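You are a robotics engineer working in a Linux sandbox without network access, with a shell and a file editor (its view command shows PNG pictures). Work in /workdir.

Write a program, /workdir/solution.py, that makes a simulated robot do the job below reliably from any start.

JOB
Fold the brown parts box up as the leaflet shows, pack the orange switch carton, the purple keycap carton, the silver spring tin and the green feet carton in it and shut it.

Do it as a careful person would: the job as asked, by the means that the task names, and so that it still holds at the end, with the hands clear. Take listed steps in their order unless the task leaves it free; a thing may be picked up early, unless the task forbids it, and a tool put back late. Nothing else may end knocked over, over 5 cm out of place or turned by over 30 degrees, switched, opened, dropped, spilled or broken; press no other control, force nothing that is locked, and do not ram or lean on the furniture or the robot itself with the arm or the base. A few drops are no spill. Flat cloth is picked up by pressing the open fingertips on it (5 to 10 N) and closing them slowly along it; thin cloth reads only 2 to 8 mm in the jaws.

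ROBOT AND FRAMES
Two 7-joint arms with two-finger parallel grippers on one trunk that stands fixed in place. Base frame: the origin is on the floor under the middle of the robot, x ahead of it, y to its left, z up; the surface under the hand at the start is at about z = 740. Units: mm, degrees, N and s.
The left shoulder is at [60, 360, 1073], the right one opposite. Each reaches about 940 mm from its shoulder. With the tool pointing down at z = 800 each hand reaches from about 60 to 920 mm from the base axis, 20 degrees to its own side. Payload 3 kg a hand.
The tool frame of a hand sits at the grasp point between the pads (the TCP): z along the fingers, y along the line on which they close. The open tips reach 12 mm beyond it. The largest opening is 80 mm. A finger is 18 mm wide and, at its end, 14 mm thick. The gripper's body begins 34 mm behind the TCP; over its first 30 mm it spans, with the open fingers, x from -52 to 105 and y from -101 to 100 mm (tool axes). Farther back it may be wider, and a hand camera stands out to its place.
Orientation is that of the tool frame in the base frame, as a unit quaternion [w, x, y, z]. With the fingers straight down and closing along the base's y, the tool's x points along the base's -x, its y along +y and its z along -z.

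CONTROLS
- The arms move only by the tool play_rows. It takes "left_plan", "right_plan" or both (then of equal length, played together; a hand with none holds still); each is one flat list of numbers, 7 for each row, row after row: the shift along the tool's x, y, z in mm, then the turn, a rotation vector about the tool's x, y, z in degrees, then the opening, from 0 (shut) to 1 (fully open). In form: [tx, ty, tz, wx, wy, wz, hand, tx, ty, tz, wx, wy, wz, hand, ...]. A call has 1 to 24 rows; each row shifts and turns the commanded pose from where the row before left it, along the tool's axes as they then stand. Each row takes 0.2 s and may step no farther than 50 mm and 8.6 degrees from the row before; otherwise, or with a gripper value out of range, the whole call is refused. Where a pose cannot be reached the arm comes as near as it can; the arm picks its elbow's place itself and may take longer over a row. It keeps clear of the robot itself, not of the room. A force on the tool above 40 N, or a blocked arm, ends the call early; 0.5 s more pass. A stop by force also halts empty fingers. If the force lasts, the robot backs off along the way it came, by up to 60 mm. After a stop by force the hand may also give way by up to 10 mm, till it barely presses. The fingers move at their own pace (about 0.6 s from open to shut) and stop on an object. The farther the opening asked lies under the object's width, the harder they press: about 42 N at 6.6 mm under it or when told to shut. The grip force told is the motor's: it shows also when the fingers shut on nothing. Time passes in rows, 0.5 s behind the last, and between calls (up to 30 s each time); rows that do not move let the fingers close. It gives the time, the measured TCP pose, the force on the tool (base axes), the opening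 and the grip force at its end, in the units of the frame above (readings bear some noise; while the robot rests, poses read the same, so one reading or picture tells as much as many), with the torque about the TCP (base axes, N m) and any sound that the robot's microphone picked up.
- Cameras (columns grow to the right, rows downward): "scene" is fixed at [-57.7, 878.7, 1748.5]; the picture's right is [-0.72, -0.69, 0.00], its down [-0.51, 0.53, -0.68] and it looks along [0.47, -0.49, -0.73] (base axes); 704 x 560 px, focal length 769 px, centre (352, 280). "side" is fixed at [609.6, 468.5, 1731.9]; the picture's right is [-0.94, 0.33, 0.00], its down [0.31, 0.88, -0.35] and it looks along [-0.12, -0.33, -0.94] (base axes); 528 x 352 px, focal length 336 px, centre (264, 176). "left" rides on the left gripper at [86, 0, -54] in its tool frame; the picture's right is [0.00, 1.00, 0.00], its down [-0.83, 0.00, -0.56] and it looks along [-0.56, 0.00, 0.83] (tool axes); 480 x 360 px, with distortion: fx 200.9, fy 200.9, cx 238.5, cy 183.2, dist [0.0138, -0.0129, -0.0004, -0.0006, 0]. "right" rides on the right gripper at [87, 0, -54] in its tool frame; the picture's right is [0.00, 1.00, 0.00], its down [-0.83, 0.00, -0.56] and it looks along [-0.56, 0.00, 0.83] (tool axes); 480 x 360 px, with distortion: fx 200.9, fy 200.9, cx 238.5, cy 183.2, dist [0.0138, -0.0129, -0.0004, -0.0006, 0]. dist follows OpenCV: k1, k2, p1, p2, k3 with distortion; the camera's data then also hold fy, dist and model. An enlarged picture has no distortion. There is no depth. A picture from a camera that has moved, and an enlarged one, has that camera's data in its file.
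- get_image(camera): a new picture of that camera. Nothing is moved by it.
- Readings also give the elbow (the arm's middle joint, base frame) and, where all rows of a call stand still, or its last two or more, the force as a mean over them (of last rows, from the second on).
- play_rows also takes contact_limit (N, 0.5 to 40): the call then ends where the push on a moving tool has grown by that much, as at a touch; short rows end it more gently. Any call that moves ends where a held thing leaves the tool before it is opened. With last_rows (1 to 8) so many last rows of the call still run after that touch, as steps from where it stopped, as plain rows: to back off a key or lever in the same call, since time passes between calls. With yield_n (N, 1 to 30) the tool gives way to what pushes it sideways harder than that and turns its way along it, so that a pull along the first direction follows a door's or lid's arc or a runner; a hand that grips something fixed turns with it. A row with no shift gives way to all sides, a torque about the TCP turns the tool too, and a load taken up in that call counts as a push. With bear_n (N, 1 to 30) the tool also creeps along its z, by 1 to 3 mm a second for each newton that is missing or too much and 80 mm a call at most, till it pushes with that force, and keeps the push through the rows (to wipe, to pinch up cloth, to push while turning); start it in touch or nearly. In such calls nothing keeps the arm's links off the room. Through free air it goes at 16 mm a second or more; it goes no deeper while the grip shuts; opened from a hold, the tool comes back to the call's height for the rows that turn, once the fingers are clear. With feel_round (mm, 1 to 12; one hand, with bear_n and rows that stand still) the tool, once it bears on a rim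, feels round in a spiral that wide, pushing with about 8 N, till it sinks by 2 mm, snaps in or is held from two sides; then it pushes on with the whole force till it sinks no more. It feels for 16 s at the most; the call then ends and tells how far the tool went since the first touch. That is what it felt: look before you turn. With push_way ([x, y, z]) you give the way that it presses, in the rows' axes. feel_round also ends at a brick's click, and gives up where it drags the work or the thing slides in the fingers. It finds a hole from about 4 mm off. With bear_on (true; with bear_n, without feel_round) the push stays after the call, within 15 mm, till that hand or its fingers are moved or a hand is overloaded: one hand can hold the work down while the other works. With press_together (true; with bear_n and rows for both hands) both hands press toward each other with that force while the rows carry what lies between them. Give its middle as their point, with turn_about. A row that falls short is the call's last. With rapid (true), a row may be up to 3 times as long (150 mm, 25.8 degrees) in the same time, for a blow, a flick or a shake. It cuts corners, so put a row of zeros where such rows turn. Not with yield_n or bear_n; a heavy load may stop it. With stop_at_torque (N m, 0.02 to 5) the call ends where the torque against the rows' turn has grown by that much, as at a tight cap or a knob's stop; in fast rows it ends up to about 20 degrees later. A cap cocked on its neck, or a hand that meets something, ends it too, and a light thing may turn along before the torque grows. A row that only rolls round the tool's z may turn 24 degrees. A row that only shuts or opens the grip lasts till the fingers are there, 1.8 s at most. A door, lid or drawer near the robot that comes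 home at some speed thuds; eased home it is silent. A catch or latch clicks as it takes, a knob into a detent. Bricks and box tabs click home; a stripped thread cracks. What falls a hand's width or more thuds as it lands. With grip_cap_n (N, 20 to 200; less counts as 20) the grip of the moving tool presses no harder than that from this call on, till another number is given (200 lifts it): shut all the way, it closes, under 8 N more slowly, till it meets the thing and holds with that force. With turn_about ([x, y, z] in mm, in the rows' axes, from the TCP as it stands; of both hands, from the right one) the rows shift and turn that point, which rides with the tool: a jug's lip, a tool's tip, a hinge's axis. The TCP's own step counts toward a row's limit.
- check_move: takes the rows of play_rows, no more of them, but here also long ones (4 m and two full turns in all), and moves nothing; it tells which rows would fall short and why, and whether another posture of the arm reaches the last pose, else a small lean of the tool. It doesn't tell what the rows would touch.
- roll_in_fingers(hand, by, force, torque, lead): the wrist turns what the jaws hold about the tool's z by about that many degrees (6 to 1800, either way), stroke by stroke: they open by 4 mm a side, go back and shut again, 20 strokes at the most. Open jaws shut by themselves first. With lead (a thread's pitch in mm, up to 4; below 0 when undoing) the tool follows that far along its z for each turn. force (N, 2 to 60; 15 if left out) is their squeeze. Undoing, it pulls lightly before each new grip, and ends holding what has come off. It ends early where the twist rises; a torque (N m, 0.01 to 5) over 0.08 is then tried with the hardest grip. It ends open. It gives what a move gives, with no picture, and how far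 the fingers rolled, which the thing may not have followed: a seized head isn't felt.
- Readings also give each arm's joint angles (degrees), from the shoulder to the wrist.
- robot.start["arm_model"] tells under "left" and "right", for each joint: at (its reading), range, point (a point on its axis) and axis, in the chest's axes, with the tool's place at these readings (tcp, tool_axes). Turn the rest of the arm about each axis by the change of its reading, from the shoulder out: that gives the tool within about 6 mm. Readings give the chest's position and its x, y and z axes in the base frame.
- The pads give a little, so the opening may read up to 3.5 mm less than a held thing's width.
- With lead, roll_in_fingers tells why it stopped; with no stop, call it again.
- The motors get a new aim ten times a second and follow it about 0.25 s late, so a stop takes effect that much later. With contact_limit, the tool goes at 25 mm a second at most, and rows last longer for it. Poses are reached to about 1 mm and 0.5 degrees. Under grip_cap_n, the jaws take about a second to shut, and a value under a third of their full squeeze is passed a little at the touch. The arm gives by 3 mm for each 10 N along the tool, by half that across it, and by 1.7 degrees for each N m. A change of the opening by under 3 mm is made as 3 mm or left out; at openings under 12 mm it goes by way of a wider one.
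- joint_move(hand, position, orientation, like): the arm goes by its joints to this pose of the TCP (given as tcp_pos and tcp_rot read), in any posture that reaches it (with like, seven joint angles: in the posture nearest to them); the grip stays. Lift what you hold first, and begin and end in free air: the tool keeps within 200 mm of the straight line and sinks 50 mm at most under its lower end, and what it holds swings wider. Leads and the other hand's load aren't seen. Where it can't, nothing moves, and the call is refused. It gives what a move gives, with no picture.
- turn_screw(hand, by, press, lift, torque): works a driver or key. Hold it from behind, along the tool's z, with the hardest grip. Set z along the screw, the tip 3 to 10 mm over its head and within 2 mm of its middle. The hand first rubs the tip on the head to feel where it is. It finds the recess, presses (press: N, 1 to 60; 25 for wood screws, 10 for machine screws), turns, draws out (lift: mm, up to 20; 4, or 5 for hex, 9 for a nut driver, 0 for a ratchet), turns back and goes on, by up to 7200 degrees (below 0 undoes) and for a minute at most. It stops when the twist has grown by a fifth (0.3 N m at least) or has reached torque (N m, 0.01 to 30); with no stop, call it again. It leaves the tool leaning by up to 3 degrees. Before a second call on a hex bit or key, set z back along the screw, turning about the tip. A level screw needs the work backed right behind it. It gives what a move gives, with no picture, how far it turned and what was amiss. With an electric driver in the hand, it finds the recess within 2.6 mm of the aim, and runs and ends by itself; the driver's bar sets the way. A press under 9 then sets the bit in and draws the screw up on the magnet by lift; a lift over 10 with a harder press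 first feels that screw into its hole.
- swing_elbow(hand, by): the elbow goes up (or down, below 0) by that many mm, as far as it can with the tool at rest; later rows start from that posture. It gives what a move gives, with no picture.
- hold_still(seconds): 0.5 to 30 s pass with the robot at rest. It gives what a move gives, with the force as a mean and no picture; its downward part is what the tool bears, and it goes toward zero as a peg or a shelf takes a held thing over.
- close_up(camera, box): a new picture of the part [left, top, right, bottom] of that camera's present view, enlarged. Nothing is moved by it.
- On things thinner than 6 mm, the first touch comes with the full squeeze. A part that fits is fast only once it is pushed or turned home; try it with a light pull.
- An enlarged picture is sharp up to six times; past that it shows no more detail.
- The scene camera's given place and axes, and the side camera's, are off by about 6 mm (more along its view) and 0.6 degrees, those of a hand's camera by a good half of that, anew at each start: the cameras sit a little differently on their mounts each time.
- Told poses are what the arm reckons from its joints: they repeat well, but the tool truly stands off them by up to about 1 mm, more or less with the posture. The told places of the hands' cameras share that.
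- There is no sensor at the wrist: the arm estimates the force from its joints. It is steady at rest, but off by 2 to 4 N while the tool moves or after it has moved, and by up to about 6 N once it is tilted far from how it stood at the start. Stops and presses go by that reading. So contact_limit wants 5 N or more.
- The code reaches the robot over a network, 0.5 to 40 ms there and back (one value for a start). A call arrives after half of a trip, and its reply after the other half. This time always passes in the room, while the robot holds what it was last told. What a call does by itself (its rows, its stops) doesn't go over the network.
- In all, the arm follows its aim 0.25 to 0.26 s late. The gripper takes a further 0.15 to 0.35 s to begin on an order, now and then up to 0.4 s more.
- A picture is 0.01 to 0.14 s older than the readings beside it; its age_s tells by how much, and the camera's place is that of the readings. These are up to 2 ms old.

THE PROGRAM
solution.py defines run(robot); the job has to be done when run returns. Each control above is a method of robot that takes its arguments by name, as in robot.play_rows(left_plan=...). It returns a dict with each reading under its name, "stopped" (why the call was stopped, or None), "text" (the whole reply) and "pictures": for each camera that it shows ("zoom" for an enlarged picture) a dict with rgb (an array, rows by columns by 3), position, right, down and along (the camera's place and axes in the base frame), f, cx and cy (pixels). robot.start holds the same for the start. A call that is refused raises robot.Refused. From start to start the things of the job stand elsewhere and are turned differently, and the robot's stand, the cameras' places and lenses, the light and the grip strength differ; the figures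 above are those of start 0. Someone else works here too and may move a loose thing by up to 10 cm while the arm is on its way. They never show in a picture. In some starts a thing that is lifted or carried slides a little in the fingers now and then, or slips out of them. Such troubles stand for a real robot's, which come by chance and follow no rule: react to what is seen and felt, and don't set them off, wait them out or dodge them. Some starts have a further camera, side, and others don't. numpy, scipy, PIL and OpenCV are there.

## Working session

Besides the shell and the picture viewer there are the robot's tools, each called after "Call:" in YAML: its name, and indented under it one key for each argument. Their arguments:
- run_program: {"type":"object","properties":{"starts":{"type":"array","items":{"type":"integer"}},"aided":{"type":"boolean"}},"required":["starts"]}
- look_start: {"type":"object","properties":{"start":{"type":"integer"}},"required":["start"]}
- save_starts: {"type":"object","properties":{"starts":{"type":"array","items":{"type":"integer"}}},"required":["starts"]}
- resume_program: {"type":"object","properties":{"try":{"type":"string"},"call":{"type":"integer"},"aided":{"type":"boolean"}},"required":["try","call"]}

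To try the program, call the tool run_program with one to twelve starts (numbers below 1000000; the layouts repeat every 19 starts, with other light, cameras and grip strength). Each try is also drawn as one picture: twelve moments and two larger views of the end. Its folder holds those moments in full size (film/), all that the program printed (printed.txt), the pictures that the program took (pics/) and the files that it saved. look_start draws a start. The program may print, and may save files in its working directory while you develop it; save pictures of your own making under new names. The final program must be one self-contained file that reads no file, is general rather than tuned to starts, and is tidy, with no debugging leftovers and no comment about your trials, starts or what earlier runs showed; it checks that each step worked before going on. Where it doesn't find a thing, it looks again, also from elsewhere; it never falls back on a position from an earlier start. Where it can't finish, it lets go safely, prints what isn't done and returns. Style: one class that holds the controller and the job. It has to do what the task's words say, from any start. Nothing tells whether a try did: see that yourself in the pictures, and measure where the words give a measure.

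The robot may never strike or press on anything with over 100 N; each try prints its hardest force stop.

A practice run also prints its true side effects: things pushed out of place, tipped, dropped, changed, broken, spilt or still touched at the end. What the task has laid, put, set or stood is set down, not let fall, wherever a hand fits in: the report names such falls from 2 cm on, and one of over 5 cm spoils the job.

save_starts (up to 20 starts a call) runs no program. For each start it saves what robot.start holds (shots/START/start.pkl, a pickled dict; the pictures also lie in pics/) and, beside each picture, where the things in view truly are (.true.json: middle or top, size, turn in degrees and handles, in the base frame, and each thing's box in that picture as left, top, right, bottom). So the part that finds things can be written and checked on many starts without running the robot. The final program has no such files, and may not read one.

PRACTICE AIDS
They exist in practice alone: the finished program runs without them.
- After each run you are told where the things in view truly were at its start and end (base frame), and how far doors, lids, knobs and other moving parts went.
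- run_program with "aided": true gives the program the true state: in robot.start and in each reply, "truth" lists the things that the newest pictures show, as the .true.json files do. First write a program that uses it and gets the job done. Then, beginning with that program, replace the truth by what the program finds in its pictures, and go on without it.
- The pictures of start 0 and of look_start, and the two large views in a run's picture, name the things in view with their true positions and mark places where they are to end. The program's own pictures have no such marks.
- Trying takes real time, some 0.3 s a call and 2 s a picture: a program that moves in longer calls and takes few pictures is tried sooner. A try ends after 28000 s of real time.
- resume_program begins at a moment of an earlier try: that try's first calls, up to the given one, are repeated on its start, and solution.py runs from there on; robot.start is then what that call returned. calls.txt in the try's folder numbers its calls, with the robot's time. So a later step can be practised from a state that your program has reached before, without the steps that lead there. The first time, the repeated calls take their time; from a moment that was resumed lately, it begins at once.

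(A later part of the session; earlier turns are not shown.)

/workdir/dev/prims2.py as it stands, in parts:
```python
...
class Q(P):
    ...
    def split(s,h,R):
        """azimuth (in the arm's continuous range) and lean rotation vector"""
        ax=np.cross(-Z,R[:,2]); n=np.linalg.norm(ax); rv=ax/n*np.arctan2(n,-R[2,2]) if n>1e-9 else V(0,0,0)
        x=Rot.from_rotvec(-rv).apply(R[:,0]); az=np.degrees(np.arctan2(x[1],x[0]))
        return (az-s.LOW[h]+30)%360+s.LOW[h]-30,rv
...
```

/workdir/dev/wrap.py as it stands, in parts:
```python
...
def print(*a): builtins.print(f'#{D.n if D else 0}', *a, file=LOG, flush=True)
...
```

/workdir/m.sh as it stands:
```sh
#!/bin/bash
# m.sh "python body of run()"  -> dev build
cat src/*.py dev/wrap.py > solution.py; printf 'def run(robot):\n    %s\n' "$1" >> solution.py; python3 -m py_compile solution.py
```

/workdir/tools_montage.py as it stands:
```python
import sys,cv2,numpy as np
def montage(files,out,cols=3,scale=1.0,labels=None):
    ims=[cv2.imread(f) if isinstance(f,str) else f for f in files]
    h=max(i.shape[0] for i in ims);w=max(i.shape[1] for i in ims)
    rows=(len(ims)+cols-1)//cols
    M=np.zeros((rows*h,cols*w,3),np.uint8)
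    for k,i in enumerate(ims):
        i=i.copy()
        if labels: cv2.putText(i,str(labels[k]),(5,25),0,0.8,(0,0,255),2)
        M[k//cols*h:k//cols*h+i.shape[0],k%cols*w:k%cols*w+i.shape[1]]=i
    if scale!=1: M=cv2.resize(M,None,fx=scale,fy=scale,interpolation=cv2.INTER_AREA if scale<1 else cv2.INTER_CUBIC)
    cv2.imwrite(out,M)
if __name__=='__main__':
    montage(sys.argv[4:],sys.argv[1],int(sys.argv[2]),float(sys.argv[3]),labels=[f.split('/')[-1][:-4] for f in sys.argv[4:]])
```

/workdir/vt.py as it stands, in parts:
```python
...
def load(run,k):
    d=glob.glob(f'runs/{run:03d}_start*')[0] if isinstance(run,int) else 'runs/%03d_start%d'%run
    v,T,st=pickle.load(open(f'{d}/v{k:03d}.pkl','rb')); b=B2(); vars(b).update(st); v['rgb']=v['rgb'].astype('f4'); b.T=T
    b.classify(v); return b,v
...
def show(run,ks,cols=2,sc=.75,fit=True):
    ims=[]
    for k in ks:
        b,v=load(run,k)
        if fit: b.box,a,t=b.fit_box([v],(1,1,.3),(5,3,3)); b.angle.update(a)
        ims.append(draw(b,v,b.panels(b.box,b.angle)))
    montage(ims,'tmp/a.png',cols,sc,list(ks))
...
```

View /workdir/runs/105_start3018/film.png

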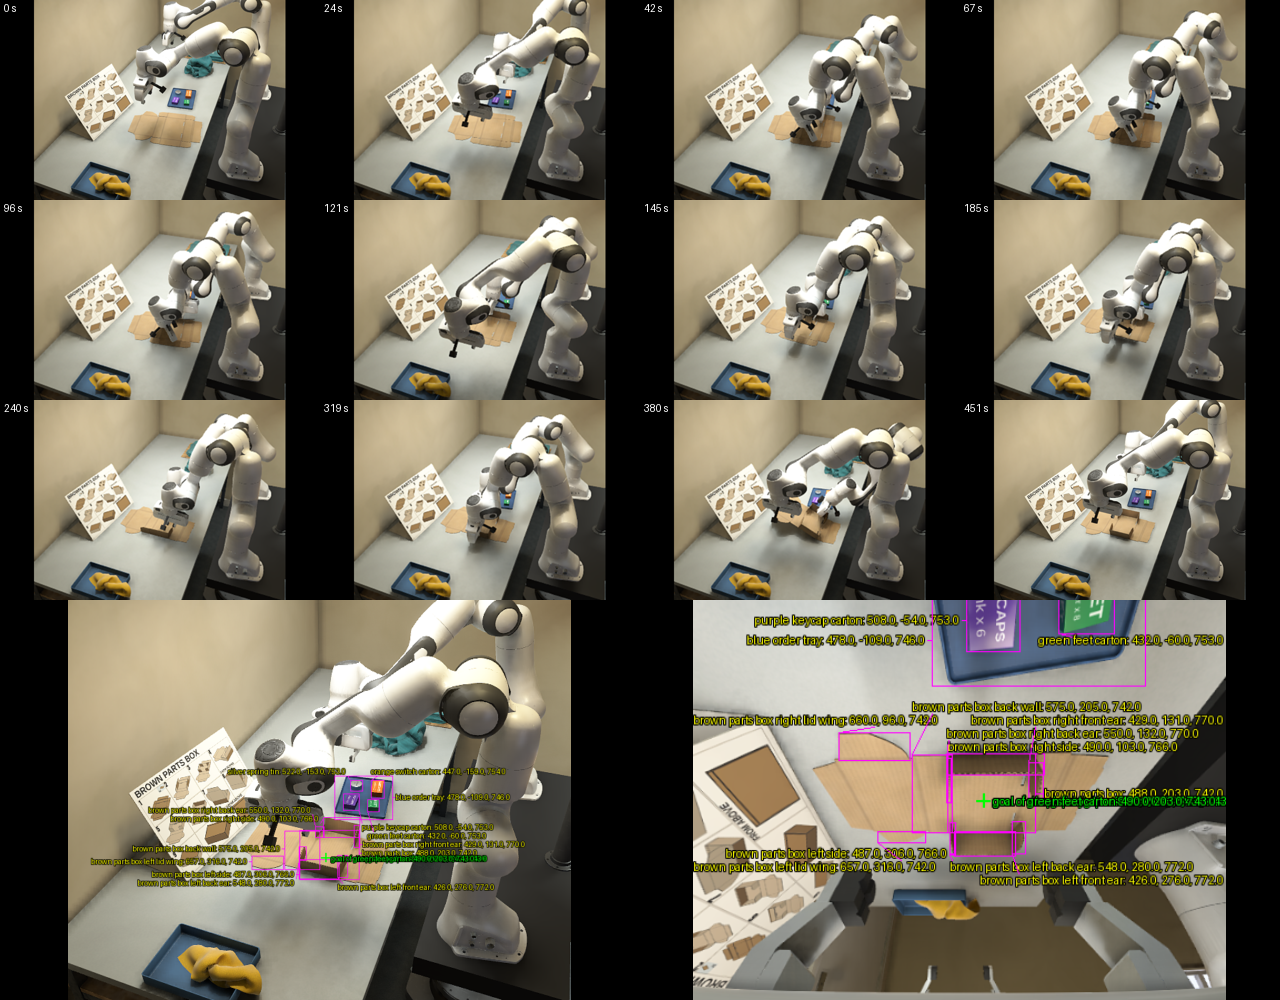

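```bash
cd /workdir; sed -n 195,256p runs/105_start3018/calls.txt | tr '\n' ';'; echo; ls runs/105_start3018/pics | grep png | tail -24; cat dev/wrap.py | head -120
```

```text
195 350.7 s hold_still;196 353.6 s play_rows;197 355.4 s play_rows;198 356.1 s play_rows;199 356.8 s play_rows;200 360.5 s play_rows;201 360.5 s get_image;202 360.6 s get_image;203 361.7 s joint_move;204 362.5 s joint_move;205 366.0 s play_rows;206 366.0 s get_image;207 366.0 s get_image;208 367.2 s play_rows;209 368.5 s play_rows;210 371.4 s play_rows;211 380.0 s hold_still;212 383.0 s play_rows;213 384.5 s play_rows;214 385.2 s play_rows;215 386.0 s play_rows;216 389.8 s play_rows;217 389.8 s get_image;218 389.8 s get_image;219 391.0 s joint_move;220 391.7 s joint_move;221 395.3 s play_rows;222 395.3 s get_image;223 395.3 s get_image;224 396.5 s play_rows;225 397.8 s play_rows;226 400.7 s play_rows;227 409.2 s hold_still;228 412.2 s play_rows;229 413.3 s play_rows;230 414.0 s play_rows;231 414.7 s play_rows;232 418.6 s play_rows;233 418.6 s get_image;234 418.6 s get_image;235 419.6 s joint_move;236 420.3 s joint_move;237 423.8 s play_rows;238 423.9 s get_image;239 423.9 s get_image;240 425.1 s play_rows;241 426.6 s play_rows;242 429.6 s play_rows;243 438.2 s hold_still;244 441.1 s play_rows;245 442.6 s play_rows;246 443.4 s play_rows;247 444.2 s play_rows;248 447.9 s play_rows;249 447.9 s get_image;250 447.9 s get_image;251 449.1 s joint_move;252 449.9 s joint_move;253 450.6 s play_rows;254 451.3 s play_rows;
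152_left.png
153_right.png
183_left.png
184_right.png
189_left.png
190_right.png
219_left.png
220_right.png
225_left.png
226_right.png
237_left.png
238_right.png
242_left.png
243_right.png
254_left.png
255_right.png
259_left.png
260_right.png
271_left.png
272_right.png
277_left.png
278_right.png
289_left.png
290_right.png


# ---- development wrapper
import builtins, pickle, sys, traceback
np.set_printoptions(precision=1, suppress=True, linewidth=200)
LOG = open('log.txt', 'w'); TRACE = open('trace.pkl', 'wb')
def print(*a): builtins.print(f'#{D.n if D else 0}', *a, file=LOG, flush=True)
D = None
def short(n): return ''.join(w[0] for w in n.split()) if ' ' in n else n
class Dev(BoxPacker):
    keys = (); n = 0; k = 0; carrying = None; step = ''
    def pick(s, name):
        s.carrying = None; r = super().pick(name); s.carrying = name; return r
    def achieve(s, what, *a, **k):
        s.step = what; super().achieve(what, *a, **k)
    def call(s, control, **a):
        s.n += 1; r = super().call(control, **a)
        if r.get('heard'): print('HEARD', r['heard'])
        odd = [k for k in r if k not in s.robot.start and k not in ('heard', 'truth', 'stopped') and k not in s.keys and control != 'check_move']
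        odd = [k for k in odd if 'joints allow' not in k and 'stopped in' not in k and 'mean' not in k and k != 'taken']
        if odd: s.keys = (*s.keys, *odd); print('KEY', [(k, str(r[k])[:150]) for k in odd])
        f = sys._getframe(1); who = []
        while f: who.append(f.f_code.co_name); f = f.f_back
        pickle.dump(dict(n=s.n, control=control, args=a, who=[w for w in who if w not in ('call', 'play', 'move', 'nudge', 'travel')][:3], aim=dict(s.aim), box=s.box,
                         reply={k: v for k, v in r.items() if k not in ('pictures', 'truth', 'text')}, text=r['text'][:1500] if control != 'get_image' else ''), TRACE); TRACE.flush()
        if control == 'get_image':
            for t in r.get('truth', []):
                name = t['name'].replace('brown parts box ', ''); old = s.T.get(name)
                if old and 'now' not in t and 'brown' not in t['name'] and np.linalg.norm(vec(*t['centre']) - old['centre']) > 12 and (t['name'] != s.carrying or t.get('tilt', 0) % 180 > 3) and t['name'] not in s.packed: print('MOVED', name[:6], vec(*old['centre']), vec(*t['centre']), t.get('yaw'), t.get('tilt'))
                s.T[name] = t
        return r
    def true_box(s):
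        b = s.T.get('brown parts box')
        if not b: return vec(0, 0, 0), {}
        return vec(*b['centre'][:2], b['yaw']), {n: s.T[n]['now'] for n in CREASES if n in s.T}
    def photograph(s, hand):
        v = super().photograph(hand); s.k += 1; s.last_k = s.k
        keep = {k: (v[k].round().astype('u1') if k == 'rgb' else v[k]) for k in ('hand', 'K', 'eye', 'axes', 'rgb', 'hidden')}
        pickle.dump((keep, s.T, s.state()), open(f'v{s.k:03d}.pkl', 'wb'))
        return v
    def state(s): return {k: v for k, v in vars(s).items() if k not in ('robot', 'readings', 'T', 'tried')}
    def report(s, t):
        b, a = s.true_box(); e = s.box - b; e[2] = wrap(e[2])
        ch = [f"{short(n)}={a[n]:.0f}" + (f"/{s.angle[n]:.0f}" if abs(a[n] - s.angle[n]) > 5 else '') for n in a if abs(a[n] - s.shown.get(n, 0)) > 6 or abs(a[n] - s.angle[n]) > 10]
        s.shown = {**s.shown, **a}
        odd = np.abs(e).max() > 3 or s.tal[0] < .8 * s.tal[1]
        if odd or ch or not s.step.startswith('pack'): print(f"v{s.k} {short(s.step or t)} {s.box.round().astype(int).tolist()}".replace(', ', ','), f'ERR {e} {s.tal}' if odd else '', *ch)
    def fit_box(s, *a, **k):
        r = super().fit_box(*a, **k); s.tal = r[2]; s.fitted = r[0]; return r
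    def survey(s):
        super().survey(); s.report('survey'); pickle.dump({k: getattr(s, k) for k in KEEP}, open(f's{s.n}.pkl', 'wb')); print('table', s.edge, s.leaflet, s.tray, s.tray_middle)
    def inspect(s, *a):
        super().inspect(*a); s.report('insp')
        pickle.dump({k: getattr(s, k) for k in KEEP}, open(f's{s.n}.pkl', 'wb'))
    def approach(s, hand, *a, **k):
        u = s.untouched; s.fitted = s.box
        try: super().approach(hand, *a, **k)
        finally:
            d = s.fitted - s.box if u else 0
            if u and (s.tal[0] < .6 * s.tal[1] or np.linalg.norm(d) > 2.7): print('  appr', hand[0], f'v{s.k}', d, s.tal)
    def pinch(s, hand, *a, **k):
        try: super().pinch(hand, *a, **k)
        finally:
            if VERB: print('  pinch', hand[0], s.width(hand), s.lag(hand))
    def lift_edge(s, r):
        print('  lift', r.worker[0], short(r.name), *r[2:]) if len(s.tried) < 2 or [t.name for t in s.tried].count(r.name) > 1 or r.worker not in r.name else 0; super().lift_edge(r)
    def play(s, ways, *a, **k):
        super().play(ways, *a, **k)
        for h in ways:
            if VERB > 1:
                T = {x['name'].replace('brown parts box ', ''): x for c in CAMS for x in s.robot.get_image(camera=c).get('truth', [])}
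                b = T.get('brown parts box')
                print(h[0], s.to_box(s.aim[h])[0] + TIP * s.to_box(s.aim[h])[1][:, 2], 'lag', s.lag(h), s.width(h), *[f"{short(n)}={T[n]['now']:.1f}" for n in WATCH if n in T], tabpos(T), *([vec(*b['centre'], b['yaw'], b['tilt']).astype(int)] if b and BOX else []))
            p, R, _ = s.measured(h); e = np.linalg.norm(rotvec(R.T @ s.aim[h][1])); d = p - s.aim[h][0]
            if e > 2.5 or np.linalg.norm(d[:2]) > 7 or not -5 < d[2] < 14: print('  OFF', h[0], sys._getframe(2).f_code.co_name, d, f'{e:.1f}')
KEEP = ('box', 'angle', 'mount', 'white', 'edge', 'leaflet', 'tray', 'tray_middle', 'packed', 'locked', 'aim')
def tabpos(T):
    if not all(n in T and n in WATCH for n in ('front wall', 'wall top', 'inner wall')): return ''
    a = np.cumsum([T[n]['now'] for n in ('front wall', 'wall top', 'inner wall')])
    return 'tab %.2f %.2f' % tuple(vec(-61.5, 1.5) + sum(l * circle(180 - x) for l, x in zip((49.3, 6.7, 48.3), a)))
BOX = 0; VERB = 0; CAMS = (); WATCH = ()
def verb(watch=(), cams=('right',)): globals().update(VERB=2, WATCH=watch, CAMS=cams if watch else ())
def start(robot, state=None):
    global D
    D = Dev(robot); D.T = {}; D.shown = {}; D.tal = (1, 1)
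    if state: vars(D).update(pickle.loads(__import__('base64').b64decode(state))); D.tried = []
    return D
def peek(d, t=''):
    r = d.robot.get_image(camera='scene'); T = {x['name'].replace('brown parts box ', ''): x for x in r.get('truth', [])}
    b = T.get('brown parts box', {})
    print('PEEK', t, b.get('centre'), b.get('yaw'), b.get('tilt'), *[f"{short(n)}={T[n]['now']:.0f}" for n in ('back wall', 'lid', 'lid flap', 'left lid wing', 'right lid wing') if n in T])

def true_part(s, name):
    t = s.T.get(name)
    return vec(*t['centre'][:2], t['yaw'] + (0 if name[0] == 'o' else 90), t['foot_top_z'][0]), t.get('tilt')
def fit_part(s, views, name, place):
    r = BoxPacker.fit_part(s, views, name, place)
    if name in s.T and not getattr(s, 'quiet', 0):
        t, tilt = true_part(s, name); e = (vec(*place) if r is None else r) - t; e[2] = wrap(2 * e[2]) / 2 * (name[0] != 's')
        if r is None or np.abs(e).max() > 2.5 or tilt % 180: print(f'  part {name[:3]} v{s.k}', 'NONE' if r is None else '', e, f'tilt {tilt}' if tilt else '')
    return r
Dev.fit_part = fit_part

def named(letter): return next(n for n in PARTS if n[0] == letter)
def drop(d, letter, where, height, lean=0, toward=0, shots=(), turn=None):
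    """pick a part and let it fall at where(part's place)"""
    name = named(letter); d.untouched = False; d.stand_aside('left'); g = d.pick(name); d.carrying = None
    xy = np.asarray(where(g[0][:2]), float)[:2]; az = d.wrist('right', g)[0]
    if lean > 55:
        d.nudge('right', opening=d.width('right') + 12); d.play({'right': [(g[0] + 2 * Z, tool(az, az, 20), d.aim['right'][2])]}); d.nudge('right', opening=0)
    az = az if turn is None else turn; pose = vec(*xy, TABLE + height), tool(az, az + toward, lean), 0
    d.travel({'right': pose}, 110); d.play({'right': [pose]}, 20); d.nudge('right', opening=OPEN); d.nudge('right', -50 * pose[1][:, 2]); d.rise('right', 150)
    for c in shots:
        d.travel({'right': (vec(xy[0] + 20, xy[1] - 15, TABLE + 210) + 70 * heading(c), tool(c), OPEN)}, 130); d.photograph('right')
    if not shots: d.photograph('right')
    t = d.T[name]; print('DROP', letter, f'v{d.k}', t['centre'], t['yaw'], t['tilt'])
def at_part(d, letter, off): return lambda p: vec(*d.T[named(letter)]['centre'][:2]) + off
S4 = (360, 270, 180, 90)
def search_upset(s, views, name, near):
    r = BoxPacker.search_upset(s, views, name, near); t = s.T[name]
```

```bash
cd /workdir; python3 -c "
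from PIL import Image
import sys
fs=['237_left','238_right','289_left','290_right']
ims=[Image.open(f'runs/105_start3018/pics/{f}.png').convert('RGB') for f in fs]
W=Image.new('RGB',(960,720))
for i,m in enumerate(ims): W.paste(m,(i%2*480,i//2*360))
W.save('tmp/m.png')"; ./m.sh "start(robot).do_job()"
```

```text
(no output)
```

View /workdir/tmp/m.png

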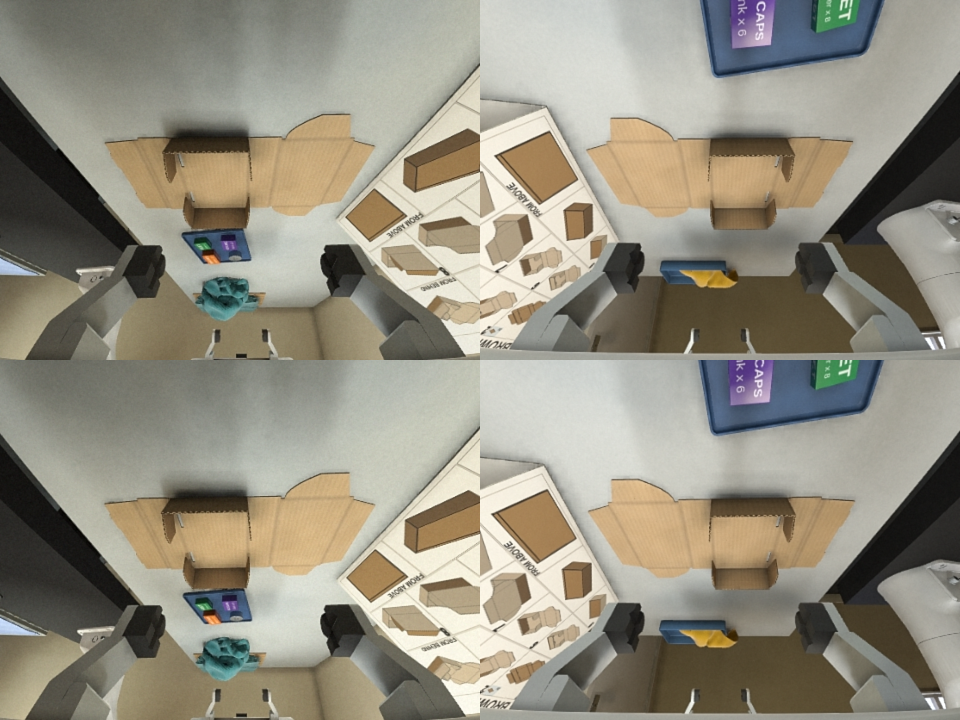

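Call:
run_program:
  starts: [3018,3017]
  aided: true

```text
start 3018: the program ran to its end; ended at 451 s after 254 calls; force stops 0; side effects: none; picture: runs/106_start3018/film.png
truly, at the start (base frame, mm): brown parts box middle [435.0, 203.0, 741.0], turned -80.0 degrees; orange switch carton middle [447.0, -159.0, 754.0], turned 101.0 degrees; brown parts box inside top [436.0, 204.0, 743.0], turned -80.0 degrees; purple keycap carton middle [508.0, -54.0, 753.0], turned 94.0 degrees; silver spring tin middle [522.0, -153.0, 753.0], turned 98.0 degrees; green feet carton middle [432.0, -60.0, 753.0], turned 104.0 degrees; brown parts box left lid wing middle [584.0, 340.0, 741.0], turned to 0.0 degrees (shut 90.0, open 0.0); brown parts box left back ear middle [499.0, 337.0, 741.0], turned to 0.0 degrees (shut 90.0, open 0.0); brown parts box lid middle [600.0, 231.0, 741.0], turned to -0.0 degrees (shut 90.0, open 0.0); brown parts box back wall middle [520.0, 218.0, 741.0], turned to -0.0 degrees (shut 90.0, open 0.0); brown parts box lid flap middle [675.0, 244.0, 741.0], turned to 0.0 degrees (shut 90.0, open 0.0); brown parts box left side middle [415.0, 323.0, 741.0], turned to 0.0 degrees (shut 90.0, open 0.0); brown parts box right lid wing middle [621.0, 123.0, 741.0], turned to 0.0 degrees (shut 90.0, open 0.0); brown parts box right back ear middle [539.0, 98.0, 741.0], turned to 0.0 degrees (shut 90.0, open 0.0); brown parts box left front ear middle [328.0, 308.0, 741.0], turned to -0.0 degrees (shut 90.0, open 0.0); brown parts box front wall middle [350.0, 189.0, 741.0], turned to -0.0 degrees (shut 90.0, open 0.0)
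truly, at the end (base frame, mm): brown parts box middle [488.0, 207.0, 742.0], turned -89.0 degrees; orange switch carton middle [447.0, -159.0, 754.0], turned 101.0 degrees; brown parts box inside top [489.0, 207.0, 743.0], turned -89.0 degrees; purple keycap carton middle [508.0, -54.0, 753.0], turned 94.0 degrees; silver spring tin middle [522.0, -153.0, 753.0], turned 98.0 degrees; green feet carton middle [432.0, -60.0, 753.0], turned 104.0 degrees; brown parts box left side middle [486.0, 309.0, 766.0], turned to 76.5 degrees (shut 90.0, open 0.0); brown parts box right side middle [489.0, 107.0, 766.0], turned to 83.1 degrees (shut 90.0, open 0.0); brown parts box left back ear middle [547.0, 283.0, 772.0], turned to 84.8 degrees (shut 90.0, open 0.0); brown parts box right back ear middle [549.0, 135.0, 769.0], turned to 85.1 degrees (shut 90.0, open 0.0); brown parts box left front ear middle [426.0, 280.0, 772.0], turned to 84.1 degrees (shut 90.0, open 0.0); brown parts box right front ear middle [428.0, 136.0, 769.0], turned to 84.6 degrees (shut 90.0, open 0.0); blue order tray middle [478.0, -109.0, 746.0], turned 98.0 degrees; brown parts box left lid wing middle [656.0, 319.0, 742.0], turned to 0.7 degrees (shut 90.0, open 0.0); brown parts box right lid wing middle [659.0, 99.0, 742.0], turned to 0.3 degrees (shut 90.0, open 0.0); brown parts box back wall middle [574.0, 208.0, 742.0], turned to -0.1 degrees (shut 90.0, open 0.0)
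truly, parts that move: brown parts box left lid wing turns from 90 (shut) to 0 (open) degrees: 0 at the start, 0 to 0.7 on the way, 0.7 at the end; brown parts box left back ear turns from 90 (shut) to 0 (open) degrees: 0 at the start, -10.7 to 145.3 on the way, 84.8 at the end; brown parts box lid turns from 90 (shut) to 0 (open) degrees: -0 at the start, -0 to 0.1 on the way, 0.1 at the end; brown parts box back wall turns from 90 (shut) to 0 (open) degrees: -0 at the start, -1 to 3.2 on the way, -0.1 at the end; brown parts box lid flap turns from 90 (shut) to 0 (open) degrees: 0 at the start, 0 to 0 on the way, 0 at the end; brown parts box left side turns from 90 (shut) to 0 (open) degrees: 0 at the start, 0 to 139.7 on the way, 76.5 at the end; brown parts box right lid wing turns from 90 (shut) to 0 (open) degrees: 0 at the start, 0 to 0.4 on the way, 0.3 at the end; brown parts box right back ear turns from 90 (shut) to 0 (open) degrees: 0 at the start, -11.7 to 145.1 on the way, 85.1 at the end

start 3017: the program ran to its end; ended at 923 s after 569 calls; force stops 1, the hardest at 40 N; side effects: none; picture: runs/106_start3017/film.png
truly, at the start (base frame, mm): brown parts box middle [456.0, 42.0, 741.0], turned -15.0 degrees; orange switch carton middle [457.0, -306.0, 754.0], turned 79.0 degrees; brown parts box inside top [457.0, 44.0, 743.0], turned -15.0 degrees; purple keycap carton middle [553.0, -231.0, 753.0], turned 72.0 degrees; silver spring tin middle [529.0, -328.0, 753.0], turned 76.0 degrees; green feet carton middle [480.0, -208.0, 753.0], turned 82.0 degrees; blue order tray middle [504.0, -271.0, 746.0], turned 76.0 degrees; brown parts box left side middle [339.0, 74.0, 741.0], turned to 0.0 degrees (shut 90.0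, open 0.0); brown parts box front wall middle [433.0, -41.0, 741.0], turned to -0.0 degrees (shut 90.0, open 0.0); teal t-shirt middle [479.0, -636.0, 786.0], its own corners (two of the hem, then the upper outer ends) [[578.0, -679.0, 742.0], [545.0, -660.0, 741.0], [576.0, -596.0, 770.0], [575.0, -610.0, 744.0]], the middle of its top edge [420.0, -615.0, 819.0], 12% lying open; brown parts box left front ear middle [316.0, -10.0, 741.0], turned to -0.0 degrees (shut 90.0, open 0.0); brown parts box wall top middle [426.0, -68.0, 741.0], turned to -0.0 degrees (shut 90.0, open 0.0); brown parts box back wall middle [479.0, 125.0, 741.0], turned to -0.0 degrees (shut 90.0, open 0.0); brown parts box inner wall middle [419.0, -94.0, 741.0], turned to -0.0 degrees (shut 90.0, open 0.0); brown parts box left back ear middle [362.0, 157.0, 741.0], turned to 0.0 degrees (shut 90.0, open 0.0); brown parts box right side middle [573.0, 10.0, 741.0], turned to 0.0 degrees (shut 90.0, open 0.0)
truly, at the end (base frame, mm): brown parts box middle [516.0, 139.0, 741.0], turned -25.0 degrees; orange switch carton middle [526.0, 164.0, 753.0], turned -25.0 degrees; brown parts box inside top [517.0, 141.0, 743.0], turned -25.0 degrees; purple keycap carton middle [506.0, 122.0, 752.0], turned -25.0 degrees; silver spring tin middle [572.0, 111.0, 752.0], turned 77.0 degrees; green feet carton middle [456.0, 167.0, 752.0], turned -115.0 degrees; brown parts box wall top middle [492.0, 86.0, 791.0], turned to 85.6 degrees (shut 90.0, open 0.0); brown parts box right front ear middle [553.0, 58.0, 766.0], turned to 89.6 degrees (shut 90.0, open 0.0); brown parts box front wall middle [490.0, 83.0, 766.0], turned to 89.4 degrees (shut 90.0, open 0.0); brown parts box inner wall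 middle [493.0, 90.0, 767.0], turned to 93.5 degrees (shut 90.0, open 0.0); brown parts box lid flap middle [495.0, 94.0, 765.0], turned to 84.7 degrees (shut 90.0, open 0.0); brown parts box lid middle [519.0, 146.0, 788.0], turned to 95.0 degrees (shut 90.0, open 0.0); brown parts box right lid wing middle [602.0, 105.0, 770.0], turned to 89.3 degrees (shut 90.0, open 0.0); brown parts box right side middle [604.0, 99.0, 766.0], turned to 89.7 degrees (shut 90.0, open 0.0); brown parts box left front ear middle [430.0, 114.0, 766.0], turned to 89.6 degrees (shut 90.0, open 0.0); brown parts box left back ear middle [478.0, 221.0, 766.0], turned to 89.4 degrees (shut 90.0, open 0.0)
truly, parts that move: brown parts box left side turns from 90 (shut) to 0 (open) degrees: 0 at the start, 0 to 138.2 on the way, 89.7 at the end; brown parts box front wall turns from 90 (shut) to 0 (open) degrees: -0 at the start, -0 to 91.2 on the way, 89.4 at the end; brown parts box left front ear turns from 90 (shut) to 0 (open) degrees: -0 at the start, -7.6 to 144 on the way, 89.6 at the end; brown parts box wall top turns from 90 (shut) to 0 (open) degrees: -0 at the start, -0 to 87.1 on the way, 85.6 at the end; brown parts box back wall turns from 90 (shut) to 0 (open) degrees: -0 at the start, -1.1 to 90.5 on the way, 87.6 at the end; brown parts box inner wall turns from 90 (shut) to 0 (open) degrees: -0 at the start, -0 to 111.5 on the way, 93.5 at the end; brown parts box left back ear turns from 90 (shut) to 0 (open) degrees: 0 at the start, -7.6 to 145.7 on the way, 89.4 at the end; brown parts box right side turns from 90 (shut) to 0 (open) degrees: 0 at the start, 0 to 138.1 on the way, 89.7 at the end
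```

```bash
cd /workdir; cat runs/106_start3018/log.txt | cut -c1-220; echo; cat runs/106_start3017/log.txt | cut -c1-220; python3 tr.py 106_start3018 186 222
```

```text
#18 v8 survey [434,203,-80] 
#18 table 245.0 780.0 10 [ 490. -100.]
#28   lift r rs 270 -60 -35
#62 v12 ras [435,204,-81]  rs=82
#79 v16 stbip [489,201,-90] 
#122 v20 rtls [491,201,-90]  ls=82
#155 v24 ftlei [491,201,-90]  lfe=85 lbe=85
#188 v28 ftrei [491,201,-90]  ls=77 rfe=85 rbe=85
#204 v32 stfw [489,202,-90] 
#220 v36 stfw [489,204,-90] 
#236 v40 stfw [488,206,-89] 
#252 v44 stfw [487,207,-89] 
#254 Stopped: could not start the front wall. Not done: fold the box, pack the orange switch carton, pack the purple keycap carton, pack the silver spring tin, pack the green feet carton, shut the lid.

#18 v8 survey [456,41,-16] 
#18 table 245.0 785.0 -100 [ 510. -265.]
#28   lift r rs 270 -60 -35
#30 KEY [('the left forearm leant on something, up to 19 N', ''), ('stops so far', '1, the hardest at 40 N')]
#30 raise a side: stopped in row 3 (left hand): the force on the tool passed its limit at 40 N (the readings are from after the stop) (forearm on the other arm); the commanded pose is now the measured one
#31 KEY [('the left forearm leant on something, up to 6 N', '')]
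#31 while letting go: the left forearm leant on something, up to 6 N 
#41 v12 ras [454,42,-16] 
#51   lift r ls 270 60 -35
#86 v16 ras [456,41,-16]  ls=0/81
#103 v20 stbip [490,199,-91]  ls=81
#113   lift r rs 270 0 0
#146 v24 rtrs [491,201,-90]  rs=81
#179 v28 ftlei [493,201,-91]  lfe=85 lbe=86
#212 v32 ftrei [491,201,-92]  rfe=85 rbe=85
#228 v36 stfw [492,202,-92]  fw=0/31
#249 HEARD click, click
#250   OFF r press_tabs [ 0.8  0.9 14.4] 0.7
#262 v40 ltfw [491,202,-93]  fw=29/90 wt=81 iw=98 ls=89 rs=89
#279 v44 stbip [454,180,-90]  fw=90
#321 v48 rtllw [455,180,-91]  llw=92
#363 v52 rtrlw [456,180,-91]  rlw=90
#380 v56 stbip [502,150,-26] 
#406 v60 ctf [502,150,-26] ERR [ 0.2  0.1 -0. ] [654 870] lid=11 lf=59
#422 v64 stt [502,150,-26]  wt=85 iw=94 bw=8
#569 v104 stl [516,139,-25]  bw=8/88 lid=95/90 lf=85/90
#569 The box is folded, packed and shut.
#187 settle joint_move
#188 settle joint_move
#189 hover r15 [99 12 77] lag[-0.3 -0.1 0] w47.8 F[1 1 2]
#192 pinch r3 [97 0 26] lag[0.3 -0 -0.8] w47.8 F[1 1 3]
#193 pinch r1 [97 0 26] lag[0.1 -0.1 -0.3] w2.9 F[1 0 3]
#194 start_front_wall r12 [97 -51 67] lag[-0.6 0.4 0.2] w2.6 F[-1 0 2]
#195 wait hold_still
#196 start_front_wall r12 [97 0 26] lag[-0.5 0.8 2.8] w2.9 F[2 -2 6]
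#197 unpinch r1 [97 0 26] lag[-0.5 0.8 2.8] w39.8 F[1 0 0]
#198 unpinch r1 [99 14 64] lag[0.3 1.1 0.4] w39.8 F[1 -1 -2]
#199 rise r1 [99 14 77] lag[0.6 0.6 0.6] w39.8 F[-1 0 -0]
#200 look l16 [-187 45 218] lag[-0 0.8 0] w79.8 F[2 0 -0] r16 [187 45 218] lag[0.4 1.2 0.6] w79.8 F[0 0 -1]
#203 settle joint_move
#204 settle joint_move
#205 hover r15 [99 12 77] lag[-0.2 -0.4 0] w47.8 F[0 -0 1]
#208 pinch r3 [97 -0 26] lag[-0.6 0 0] w47.8 F[1 -2 0]
#209 pinch r1 [97 -0 26] lag[-0.5 0.1 0] w2.9 F[2 -2 0]
#210 start_front_wall r12 [97 -51 67] lag[0.2 0.3 0.4] w2.9 F[-0 1 -1]
#211 wait hold_still
#212 start_front_wall r12 [97 -0 26] lag[-0.7 0.8 2.6] w2.9 F[-1 -1 2]
#213 unpinch r1 [97 -0 26] lag[-0.4 0.1 0.7] w39.8 F[-2 2 -0]
#214 unpinch r1 [99 14 64] lag[-0 0.7 0.5] w39.8 F[2 -1 -0]
#215 rise r1 [99 14 77] lag[0.3 0.4 0.5] w39.8 F[2 -1 -0]
#216 look l16 [-187 46 218] lag[-0.1 0.9 0] w79.8 F[-0 0 1] r16 [187 44 218] lag[-0.3 0.4 0.1] w79.8 F[1 -2 -1]
#219 settle joint_move
#220 settle joint_move
#221 hover r15 [99 12 77] lag[-0.1 -1 0.2] w47.8 F[1 -1 1]
```

```bash
cd /workdir; grep -h "stfw" runs/10[0-4]*/log.txt runs/09[5-9]*/log.txt | cut -c1-100 | awk '{print $4,$5,$6,$7}' | tr '\n' ';'; echo; cat vt.py | head -60
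```

```text
[522,202,-91] fw=0/30  ;[489,200,-89] fw=27  ;[493,199,-90] fw=0/31  ;[493,197,-91] fw=0/30  ;[493,205,-93] fw=0/32  ;[493,201,-91] fw=0/29  ;[497,204,-95] fw=0/29  ;[490,203,-91]   ;[489,203,-91]   ;[489,204,-91] fw=11/29  ;[490,202,-90] fw=0/32  ;[489,204,270] fw=26  ;[493,203,-91] fw=0/31  ;[490,195,-87] fw=0/30  ;[519,205,-90] fw=0/22  ;[520,206,-90] fw=21/31  ;[497,203,-95] fw=0/24  ;[493,206,-93] fw=0/30  ;[493,203,-90] fw=0/31  ;[493,200,-94] fw=29  ;[490,200,-89] ERR [-0.6 -0.2;[522,203,-89] ERR [0. 0.6;[492,201,-91] ERR [-0.7 0.1;
"""offline vision test helpers"""
import json,glob,pickle,numpy as np,cv2,time
np.set_printoptions(precision=1,suppress=True,linewidth=200)
exec(''.join(open(f).read() for f in sorted(glob.glob('src/*.py'))))
class Fake:
    class Refused(Exception): pass
    def __init__(s,st): s.start=st
    def get_image(s,camera): return s.start
def draw(b,v,solids,scale=2,cover=None):
    im=cv2.resize(v['rgb'].clip(0,255).astype('u1')[...,::-1].copy(),None,fx=scale,fy=scale,interpolation=cv2.INTER_CUBIC)
    im[cv2.resize(v['hidden'].astype('u1'),None,fx=scale,fy=scale)>0]//=2
    sp,n=b.outline(v,solids,v.get('cover',v['hidden'])); px=b.project(v,sp@np.vstack(solids)); m=b.edges(v[cover or 'plain'],px,n,3)
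    for p,e in zip(px,m): cv2.circle(im,tuple(np.round(((p+.5)*scale-.5)*8).astype(int)),10,(0,255,0) if abs(e)<1.5 else (0,0,255),-1,shift=3)
    return im
from tools_montage import montage
class B2(BoxPacker):
    def __init__(s): pass
def load(run,k):
    d=glob.glob(f'runs/{run:03d}_start*')[0] if isinstance(run,int) else 'runs/%03d_start%d'%run
    v,T,st=pickle.load(open(f'{d}/v{k:03d}.pkl','rb')); b=B2(); vars(b).update(st); v['rgb']=v['rgb'].astype('f4'); b.T=T
    b.classify(v); return b,v
def truth(b):
    t=b.T['brown parts box']; return vec(*t['centre'][:2],t['yaw']),{n:b.T[n]['now'] for n in CREASES if n in b.T}
def show(run,ks,cols=2,sc=.75,fit=True):
    ims=[]
    for k in ks:
        b,v=load(run,k)
        if fit: b.box,a,t=b.fit_box([v],(1,1,.3),(5,3,3)); b.angle.update(a)
        ims.append(draw(b,v,b.panels(b.box,b.angle)))
    montage(ims,'tmp/a.png',cols,sc,list(ks))
def crop_part(b,v,solid,sc=5,r=42):
    c=b.project(v,solid.mean(0)).round().astype(int); P=100
    a=draw(b,v,[solid],sc,'ground'); a=cv2.copyMakeBorder(a,*[P*sc]*4,0)[(c[1]+P-r)*sc:(c[1]+P+r)*sc,(c[0]+P-r)*sc:(c[0]+P+r)*sc]
    g=cv2.resize((255*v['ground']).clip(0,255).astype('u1'),None,fx=sc,fy=sc,interpolation=0); g=cv2.copyMakeBorder(g,*[P*sc]*4,0)[(c[1]+P-r)*sc:(c[1]+P+r)*sc,(c[0]+P-r)*sc:(c[0]+P+r)*sc]
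    return np.hstack([a,cv2.cvtColor(g,cv2.COLOR_GRAY2BGR)])
_fit=BoxPacker.fit
def fit(s,*a,**k):
    r=_fit(s,*a,**k); s.last_fit=r[0]; return r
BoxPacker.fit=fit
```

```bash
cd /workdir; cat > tmp/fw.py <<'E'
from vt import *
import os
for d in sorted(glob.glob('runs/10[0-6]_start*')):
    if not os.path.exists(d+'/log.txt'): continue
    for l in open(d+'/log.txt'):
        if ' stfw ' in l:
            n=int(l.split()[0][1:]); k=int(l.split()[1][1:])
            st=pickle.load(open(f'{d}/s{n}.pkl','rb')); v,T,_=pickle.load(open(f'{d}/v{k:03d}.pkl','rb'))
            print(d[5:],n,k,'est %.1f'%st['angle']['front wall'],'true',[ (T[x]['now'] if x in T else None) for x in('front wall','wall top','inner wall')], 'z',[T[x]['centre'][2] if x in T else None for x in('front wall','wall top','inner wall')], 'rs %.0f'%st['angle']['right side'])
E
PYTHONPATH=$PYTHONPATH:. python3 tmp/fw.py; python3 tr.py 106_start3017 19 33
```

```text
104_start1009 203 32 est 29.7 true [0.0, -0.0, -0.0] z [742.0, 742.0, 742.0] rs 86
104_start2005 204 32 est 29.1 true [27.3, -0.0, -0.0] z [753.0, 742.0, 742.0] rs 83
104_start2006 203 32 est 31.1 true [0.0, -0.0, -0.0] z [742.0, 742.0, 742.0] rs 85
104_start2007 206 32 est 30.4 true [0.1, -0.0, -0.0] z [742.0, 742.0, 742.0] rs 84
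104_start2008 203 32 est 32.2 true [0.0, -0.0, -0.0] z [742.0, 742.0, 742.0] rs 83
104_start2009 203 32 est 29.4 true [0.0, -0.0, -0.0] z [742.0, 742.0, 742.0] rs 84
104_start2010 203 32 est 29.2 true [0.1, -0.0, -0.0] z [742.0, 742.0, 742.0] rs 84
104_start2011 203 32 est 5.2 true [0.0, -0.0, -0.0] z [742.0, 742.0, 742.0] rs 85
104_start2011 219 36 est 12.1 true [4.2, 1.1, -0.0] z [743.0, 745.0, 742.0] rs 85
104_start2011 235 40 est 29.0 true [11.3, 1.1, 1.2] z [746.0, 752.0, 758.0] rs 85
104_start2012 203 32 est 31.9 true [0.0, -0.0, -0.0] z [742.0, 742.0, 742.0] rs 83
104_start2013 230 36 est 27.3 true [25.9, -0.0, -0.0] z [752.0, 742.0, 742.0] rs 85
106_start3017 228 36 est 30.7 true [0.1, -0.0, -0.0] z [742.0, 742.0, 742.0] rs 84
106_start3018 204 32 est 0.0 true [0.0, -0.0, -0.0] z [742.0, 742.0, 742.0] rs 85
106_start3018 220 36 est 3.1 true [0.0, 1.1, -0.0] z [742.0, 742.0, 742.0] rs 85
106_start3018 236 40 est 5.1 true [1.8, 1.1, -0.0] z [742.0, 743.0, 742.0] rs 85
106_start3018 252 44 est 8.0 true [3.8, 1.1, -0.0] z [743.0, 745.0, 742.0] rs 86
#19 can_play check_move every row is in reach:
#20 stand_aside l8 [-154 524 218] lag[0.9 -0.7 0.7] w80.1 F[-2 1 0]
#21 hover r5 [195 -35 118] lag[0.1 -0.4 0.8] w80.1 F[-0 1 -2]
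#22 hover l13 [-62 1 77] lag[-0.2 -1.1 0.1] w47.9 F[-1 0 1]
#25 pin l2 [-62 1 10] lag[0.2 -0.9 0.5] w47.9 F[-1 -0 0]
#26 pin l5 [-62 1 6] lag[-0.2 -0.2 1.3] w47.9 F[1 -0 4]
#27 pin l5 [-62 1 -3] lag[-0.2 -0.2 9.4] w47.9 F[-2 1 27]
#28 pin l1 [-62 1 -3] lag[-0.2 -0.2 9.4] w47.9 F[-2 1 28]
#29 hover r2 [151 -35 76] lag[0.5 -0.5 0] w80.1 F[0 0 -2]
#30 lift_edge r3 [112 -35 7] lag[1.7 0.1 10.6] w80.1 F[0 0 -1] stopped:stopped in row 3 (left hand): the force on the tool passed its limit a
#31 let_go l1 [-62 1 -3] lag[-0.2 -0.7 9.8] w79.7 F[-1 -0 4]
#32 let_go l2 [-62 1 22] lag[-0.2 0.1 -0.8] w79.9 F[-1 -1 -0]
#33 let_go l7 [-62 1 92] lag[-0.8 1.1 -0.6] w79.9 F[-2 -1 -0]
```

```bash
cd /workdir; PYTHONPATH=$PYTHONPATH:. python3 -c "
from vt import *
show((106,3018),[31,32],2,.75,False)"; ls runs/106_start3017/film
```

```text
00_0s.png
01_36s.png
02_70s.png
03_99s.png
04_144s.png
05_202s.png
06_295s.png
07_419s.png
08_579s.png
09_678s.png
10_797s.png
11_923s.png
```

```bash
cd /workdir; ls runs/106_start3018/film; python3 -c "
from PIL import Image
import glob
f=sorted(glob.glob('runs/106_start3018/film/*'))[10]; m=Image.open(f); print(m.size)
m.crop((200,200,520,450)).resize((960,750),Image.LANCZOS).save('tmp/m.png')"; python3 tr.py 104_start2011 191 228 | grep -v "settle\|look\|hover\|rise"; python3 tr.py 104_start2012 191 197
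```

```text
00_0s.png
01_24s.png
02_42s.png
03_69s.png
04_98s.png
05_124s.png
06_147s.png
07_187s.png
08_242s.png
09_321s.png
10_381s.png
11_451s.png
(640, 400)
#191 pinch r3 [97 -0 26] lag[0.3 0.3 0.2] w48.1 F[0 1 3]
#192 pinch r1 [97 -0 26] lag[0.4 0.3 0.3] w2.7 F[-1 1 3]
#193 start_front_wall r12 [97 -51 67] lag[-0.5 0.5 0.3] w2.9 F[-1 -0 0]
#194 wait hold_still
#195 start_front_wall r12 [97 -0 26] lag[-0.6 0.6 3.3] w2.9 F[-0 -0 7]
#196 unpinch r1 [97 -0 26] lag[-0.5 0.7 3.1] w39.7 F[-0 2 3]
#197 unpinch r1 [99 14 64] lag[0.2 0.4 -0.2] w39.7 F[1 1 0]
#207 pinch r3 [97 0 26] lag[0.3 -0.4 0.3] w47.9 F[1 -0 0]
#208 pinch r1 [97 0 26] lag[0.2 -0.4 0.3] w2.7 F[2 0 0]
#209 start_front_wall r12 [97 -51 67] lag[-0.4 0.4 1.1] w2.9 F[-1 1 1]
#210 wait hold_still
#211 start_front_wall r12 [97 0 26] lag[-0 1.1 3.1] w2.9 F[-1 -1 6]
#212 unpinch r1 [97 0 26] lag[0.1 1.1 3.1] w39.7 F[-1 -1 2]
#213 unpinch r1 [99 14 64] lag[-0.2 -0.3 -0] w39.7 F[1 2 1]
#223 pinch r3 [97 -0 26] lag[-0 0.2 -0.3] w47.9 F[1 0 3]
#224 pinch r1 [97 -0 26] lag[0.1 0.1 -0.2] w2.7 F[1 0 3]
#225 start_front_wall r12 [97 -51 67] lag[-0.5 0.2 1.2] w2.7 F[-1 -0 1]
#226 wait hold_still
#227 start_front_wall r12 [97 -0 26] lag[-0.4 0.3 2.2] w2.7 F[1 -1 9]
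#228 unpinch r1 [97 -0 26] lag[-0.5 0.1 2.1] w39.7 F[0 -0 4]
#191 pinch r3 [97 -0 26] lag[-0.6 0.1 0.6] w48.1 F[-1 -2 2]
#192 pinch r1 [97 -0 26] lag[0 0.8 0.5] w2.6 F[-1 -2 2]
#193 start_front_wall r12 [97 -51 67] lag[-0.2 -0.3 1.3] w2.6 F[1 -2 4]
#194 wait hold_still
#195 start_front_wall r12 [97 -0 26] lag[0 0.7 1.8] w2.6 F[1 -4 5]
#196 unpinch r1 [97 -0 26] lag[0 0.8 0.6] w39.7 F[-0 -3 4]
#197 unpinch r1 [99 14 64] lag[0.1 0.4 0.3] w39.7 F[-1 -2 1]
```

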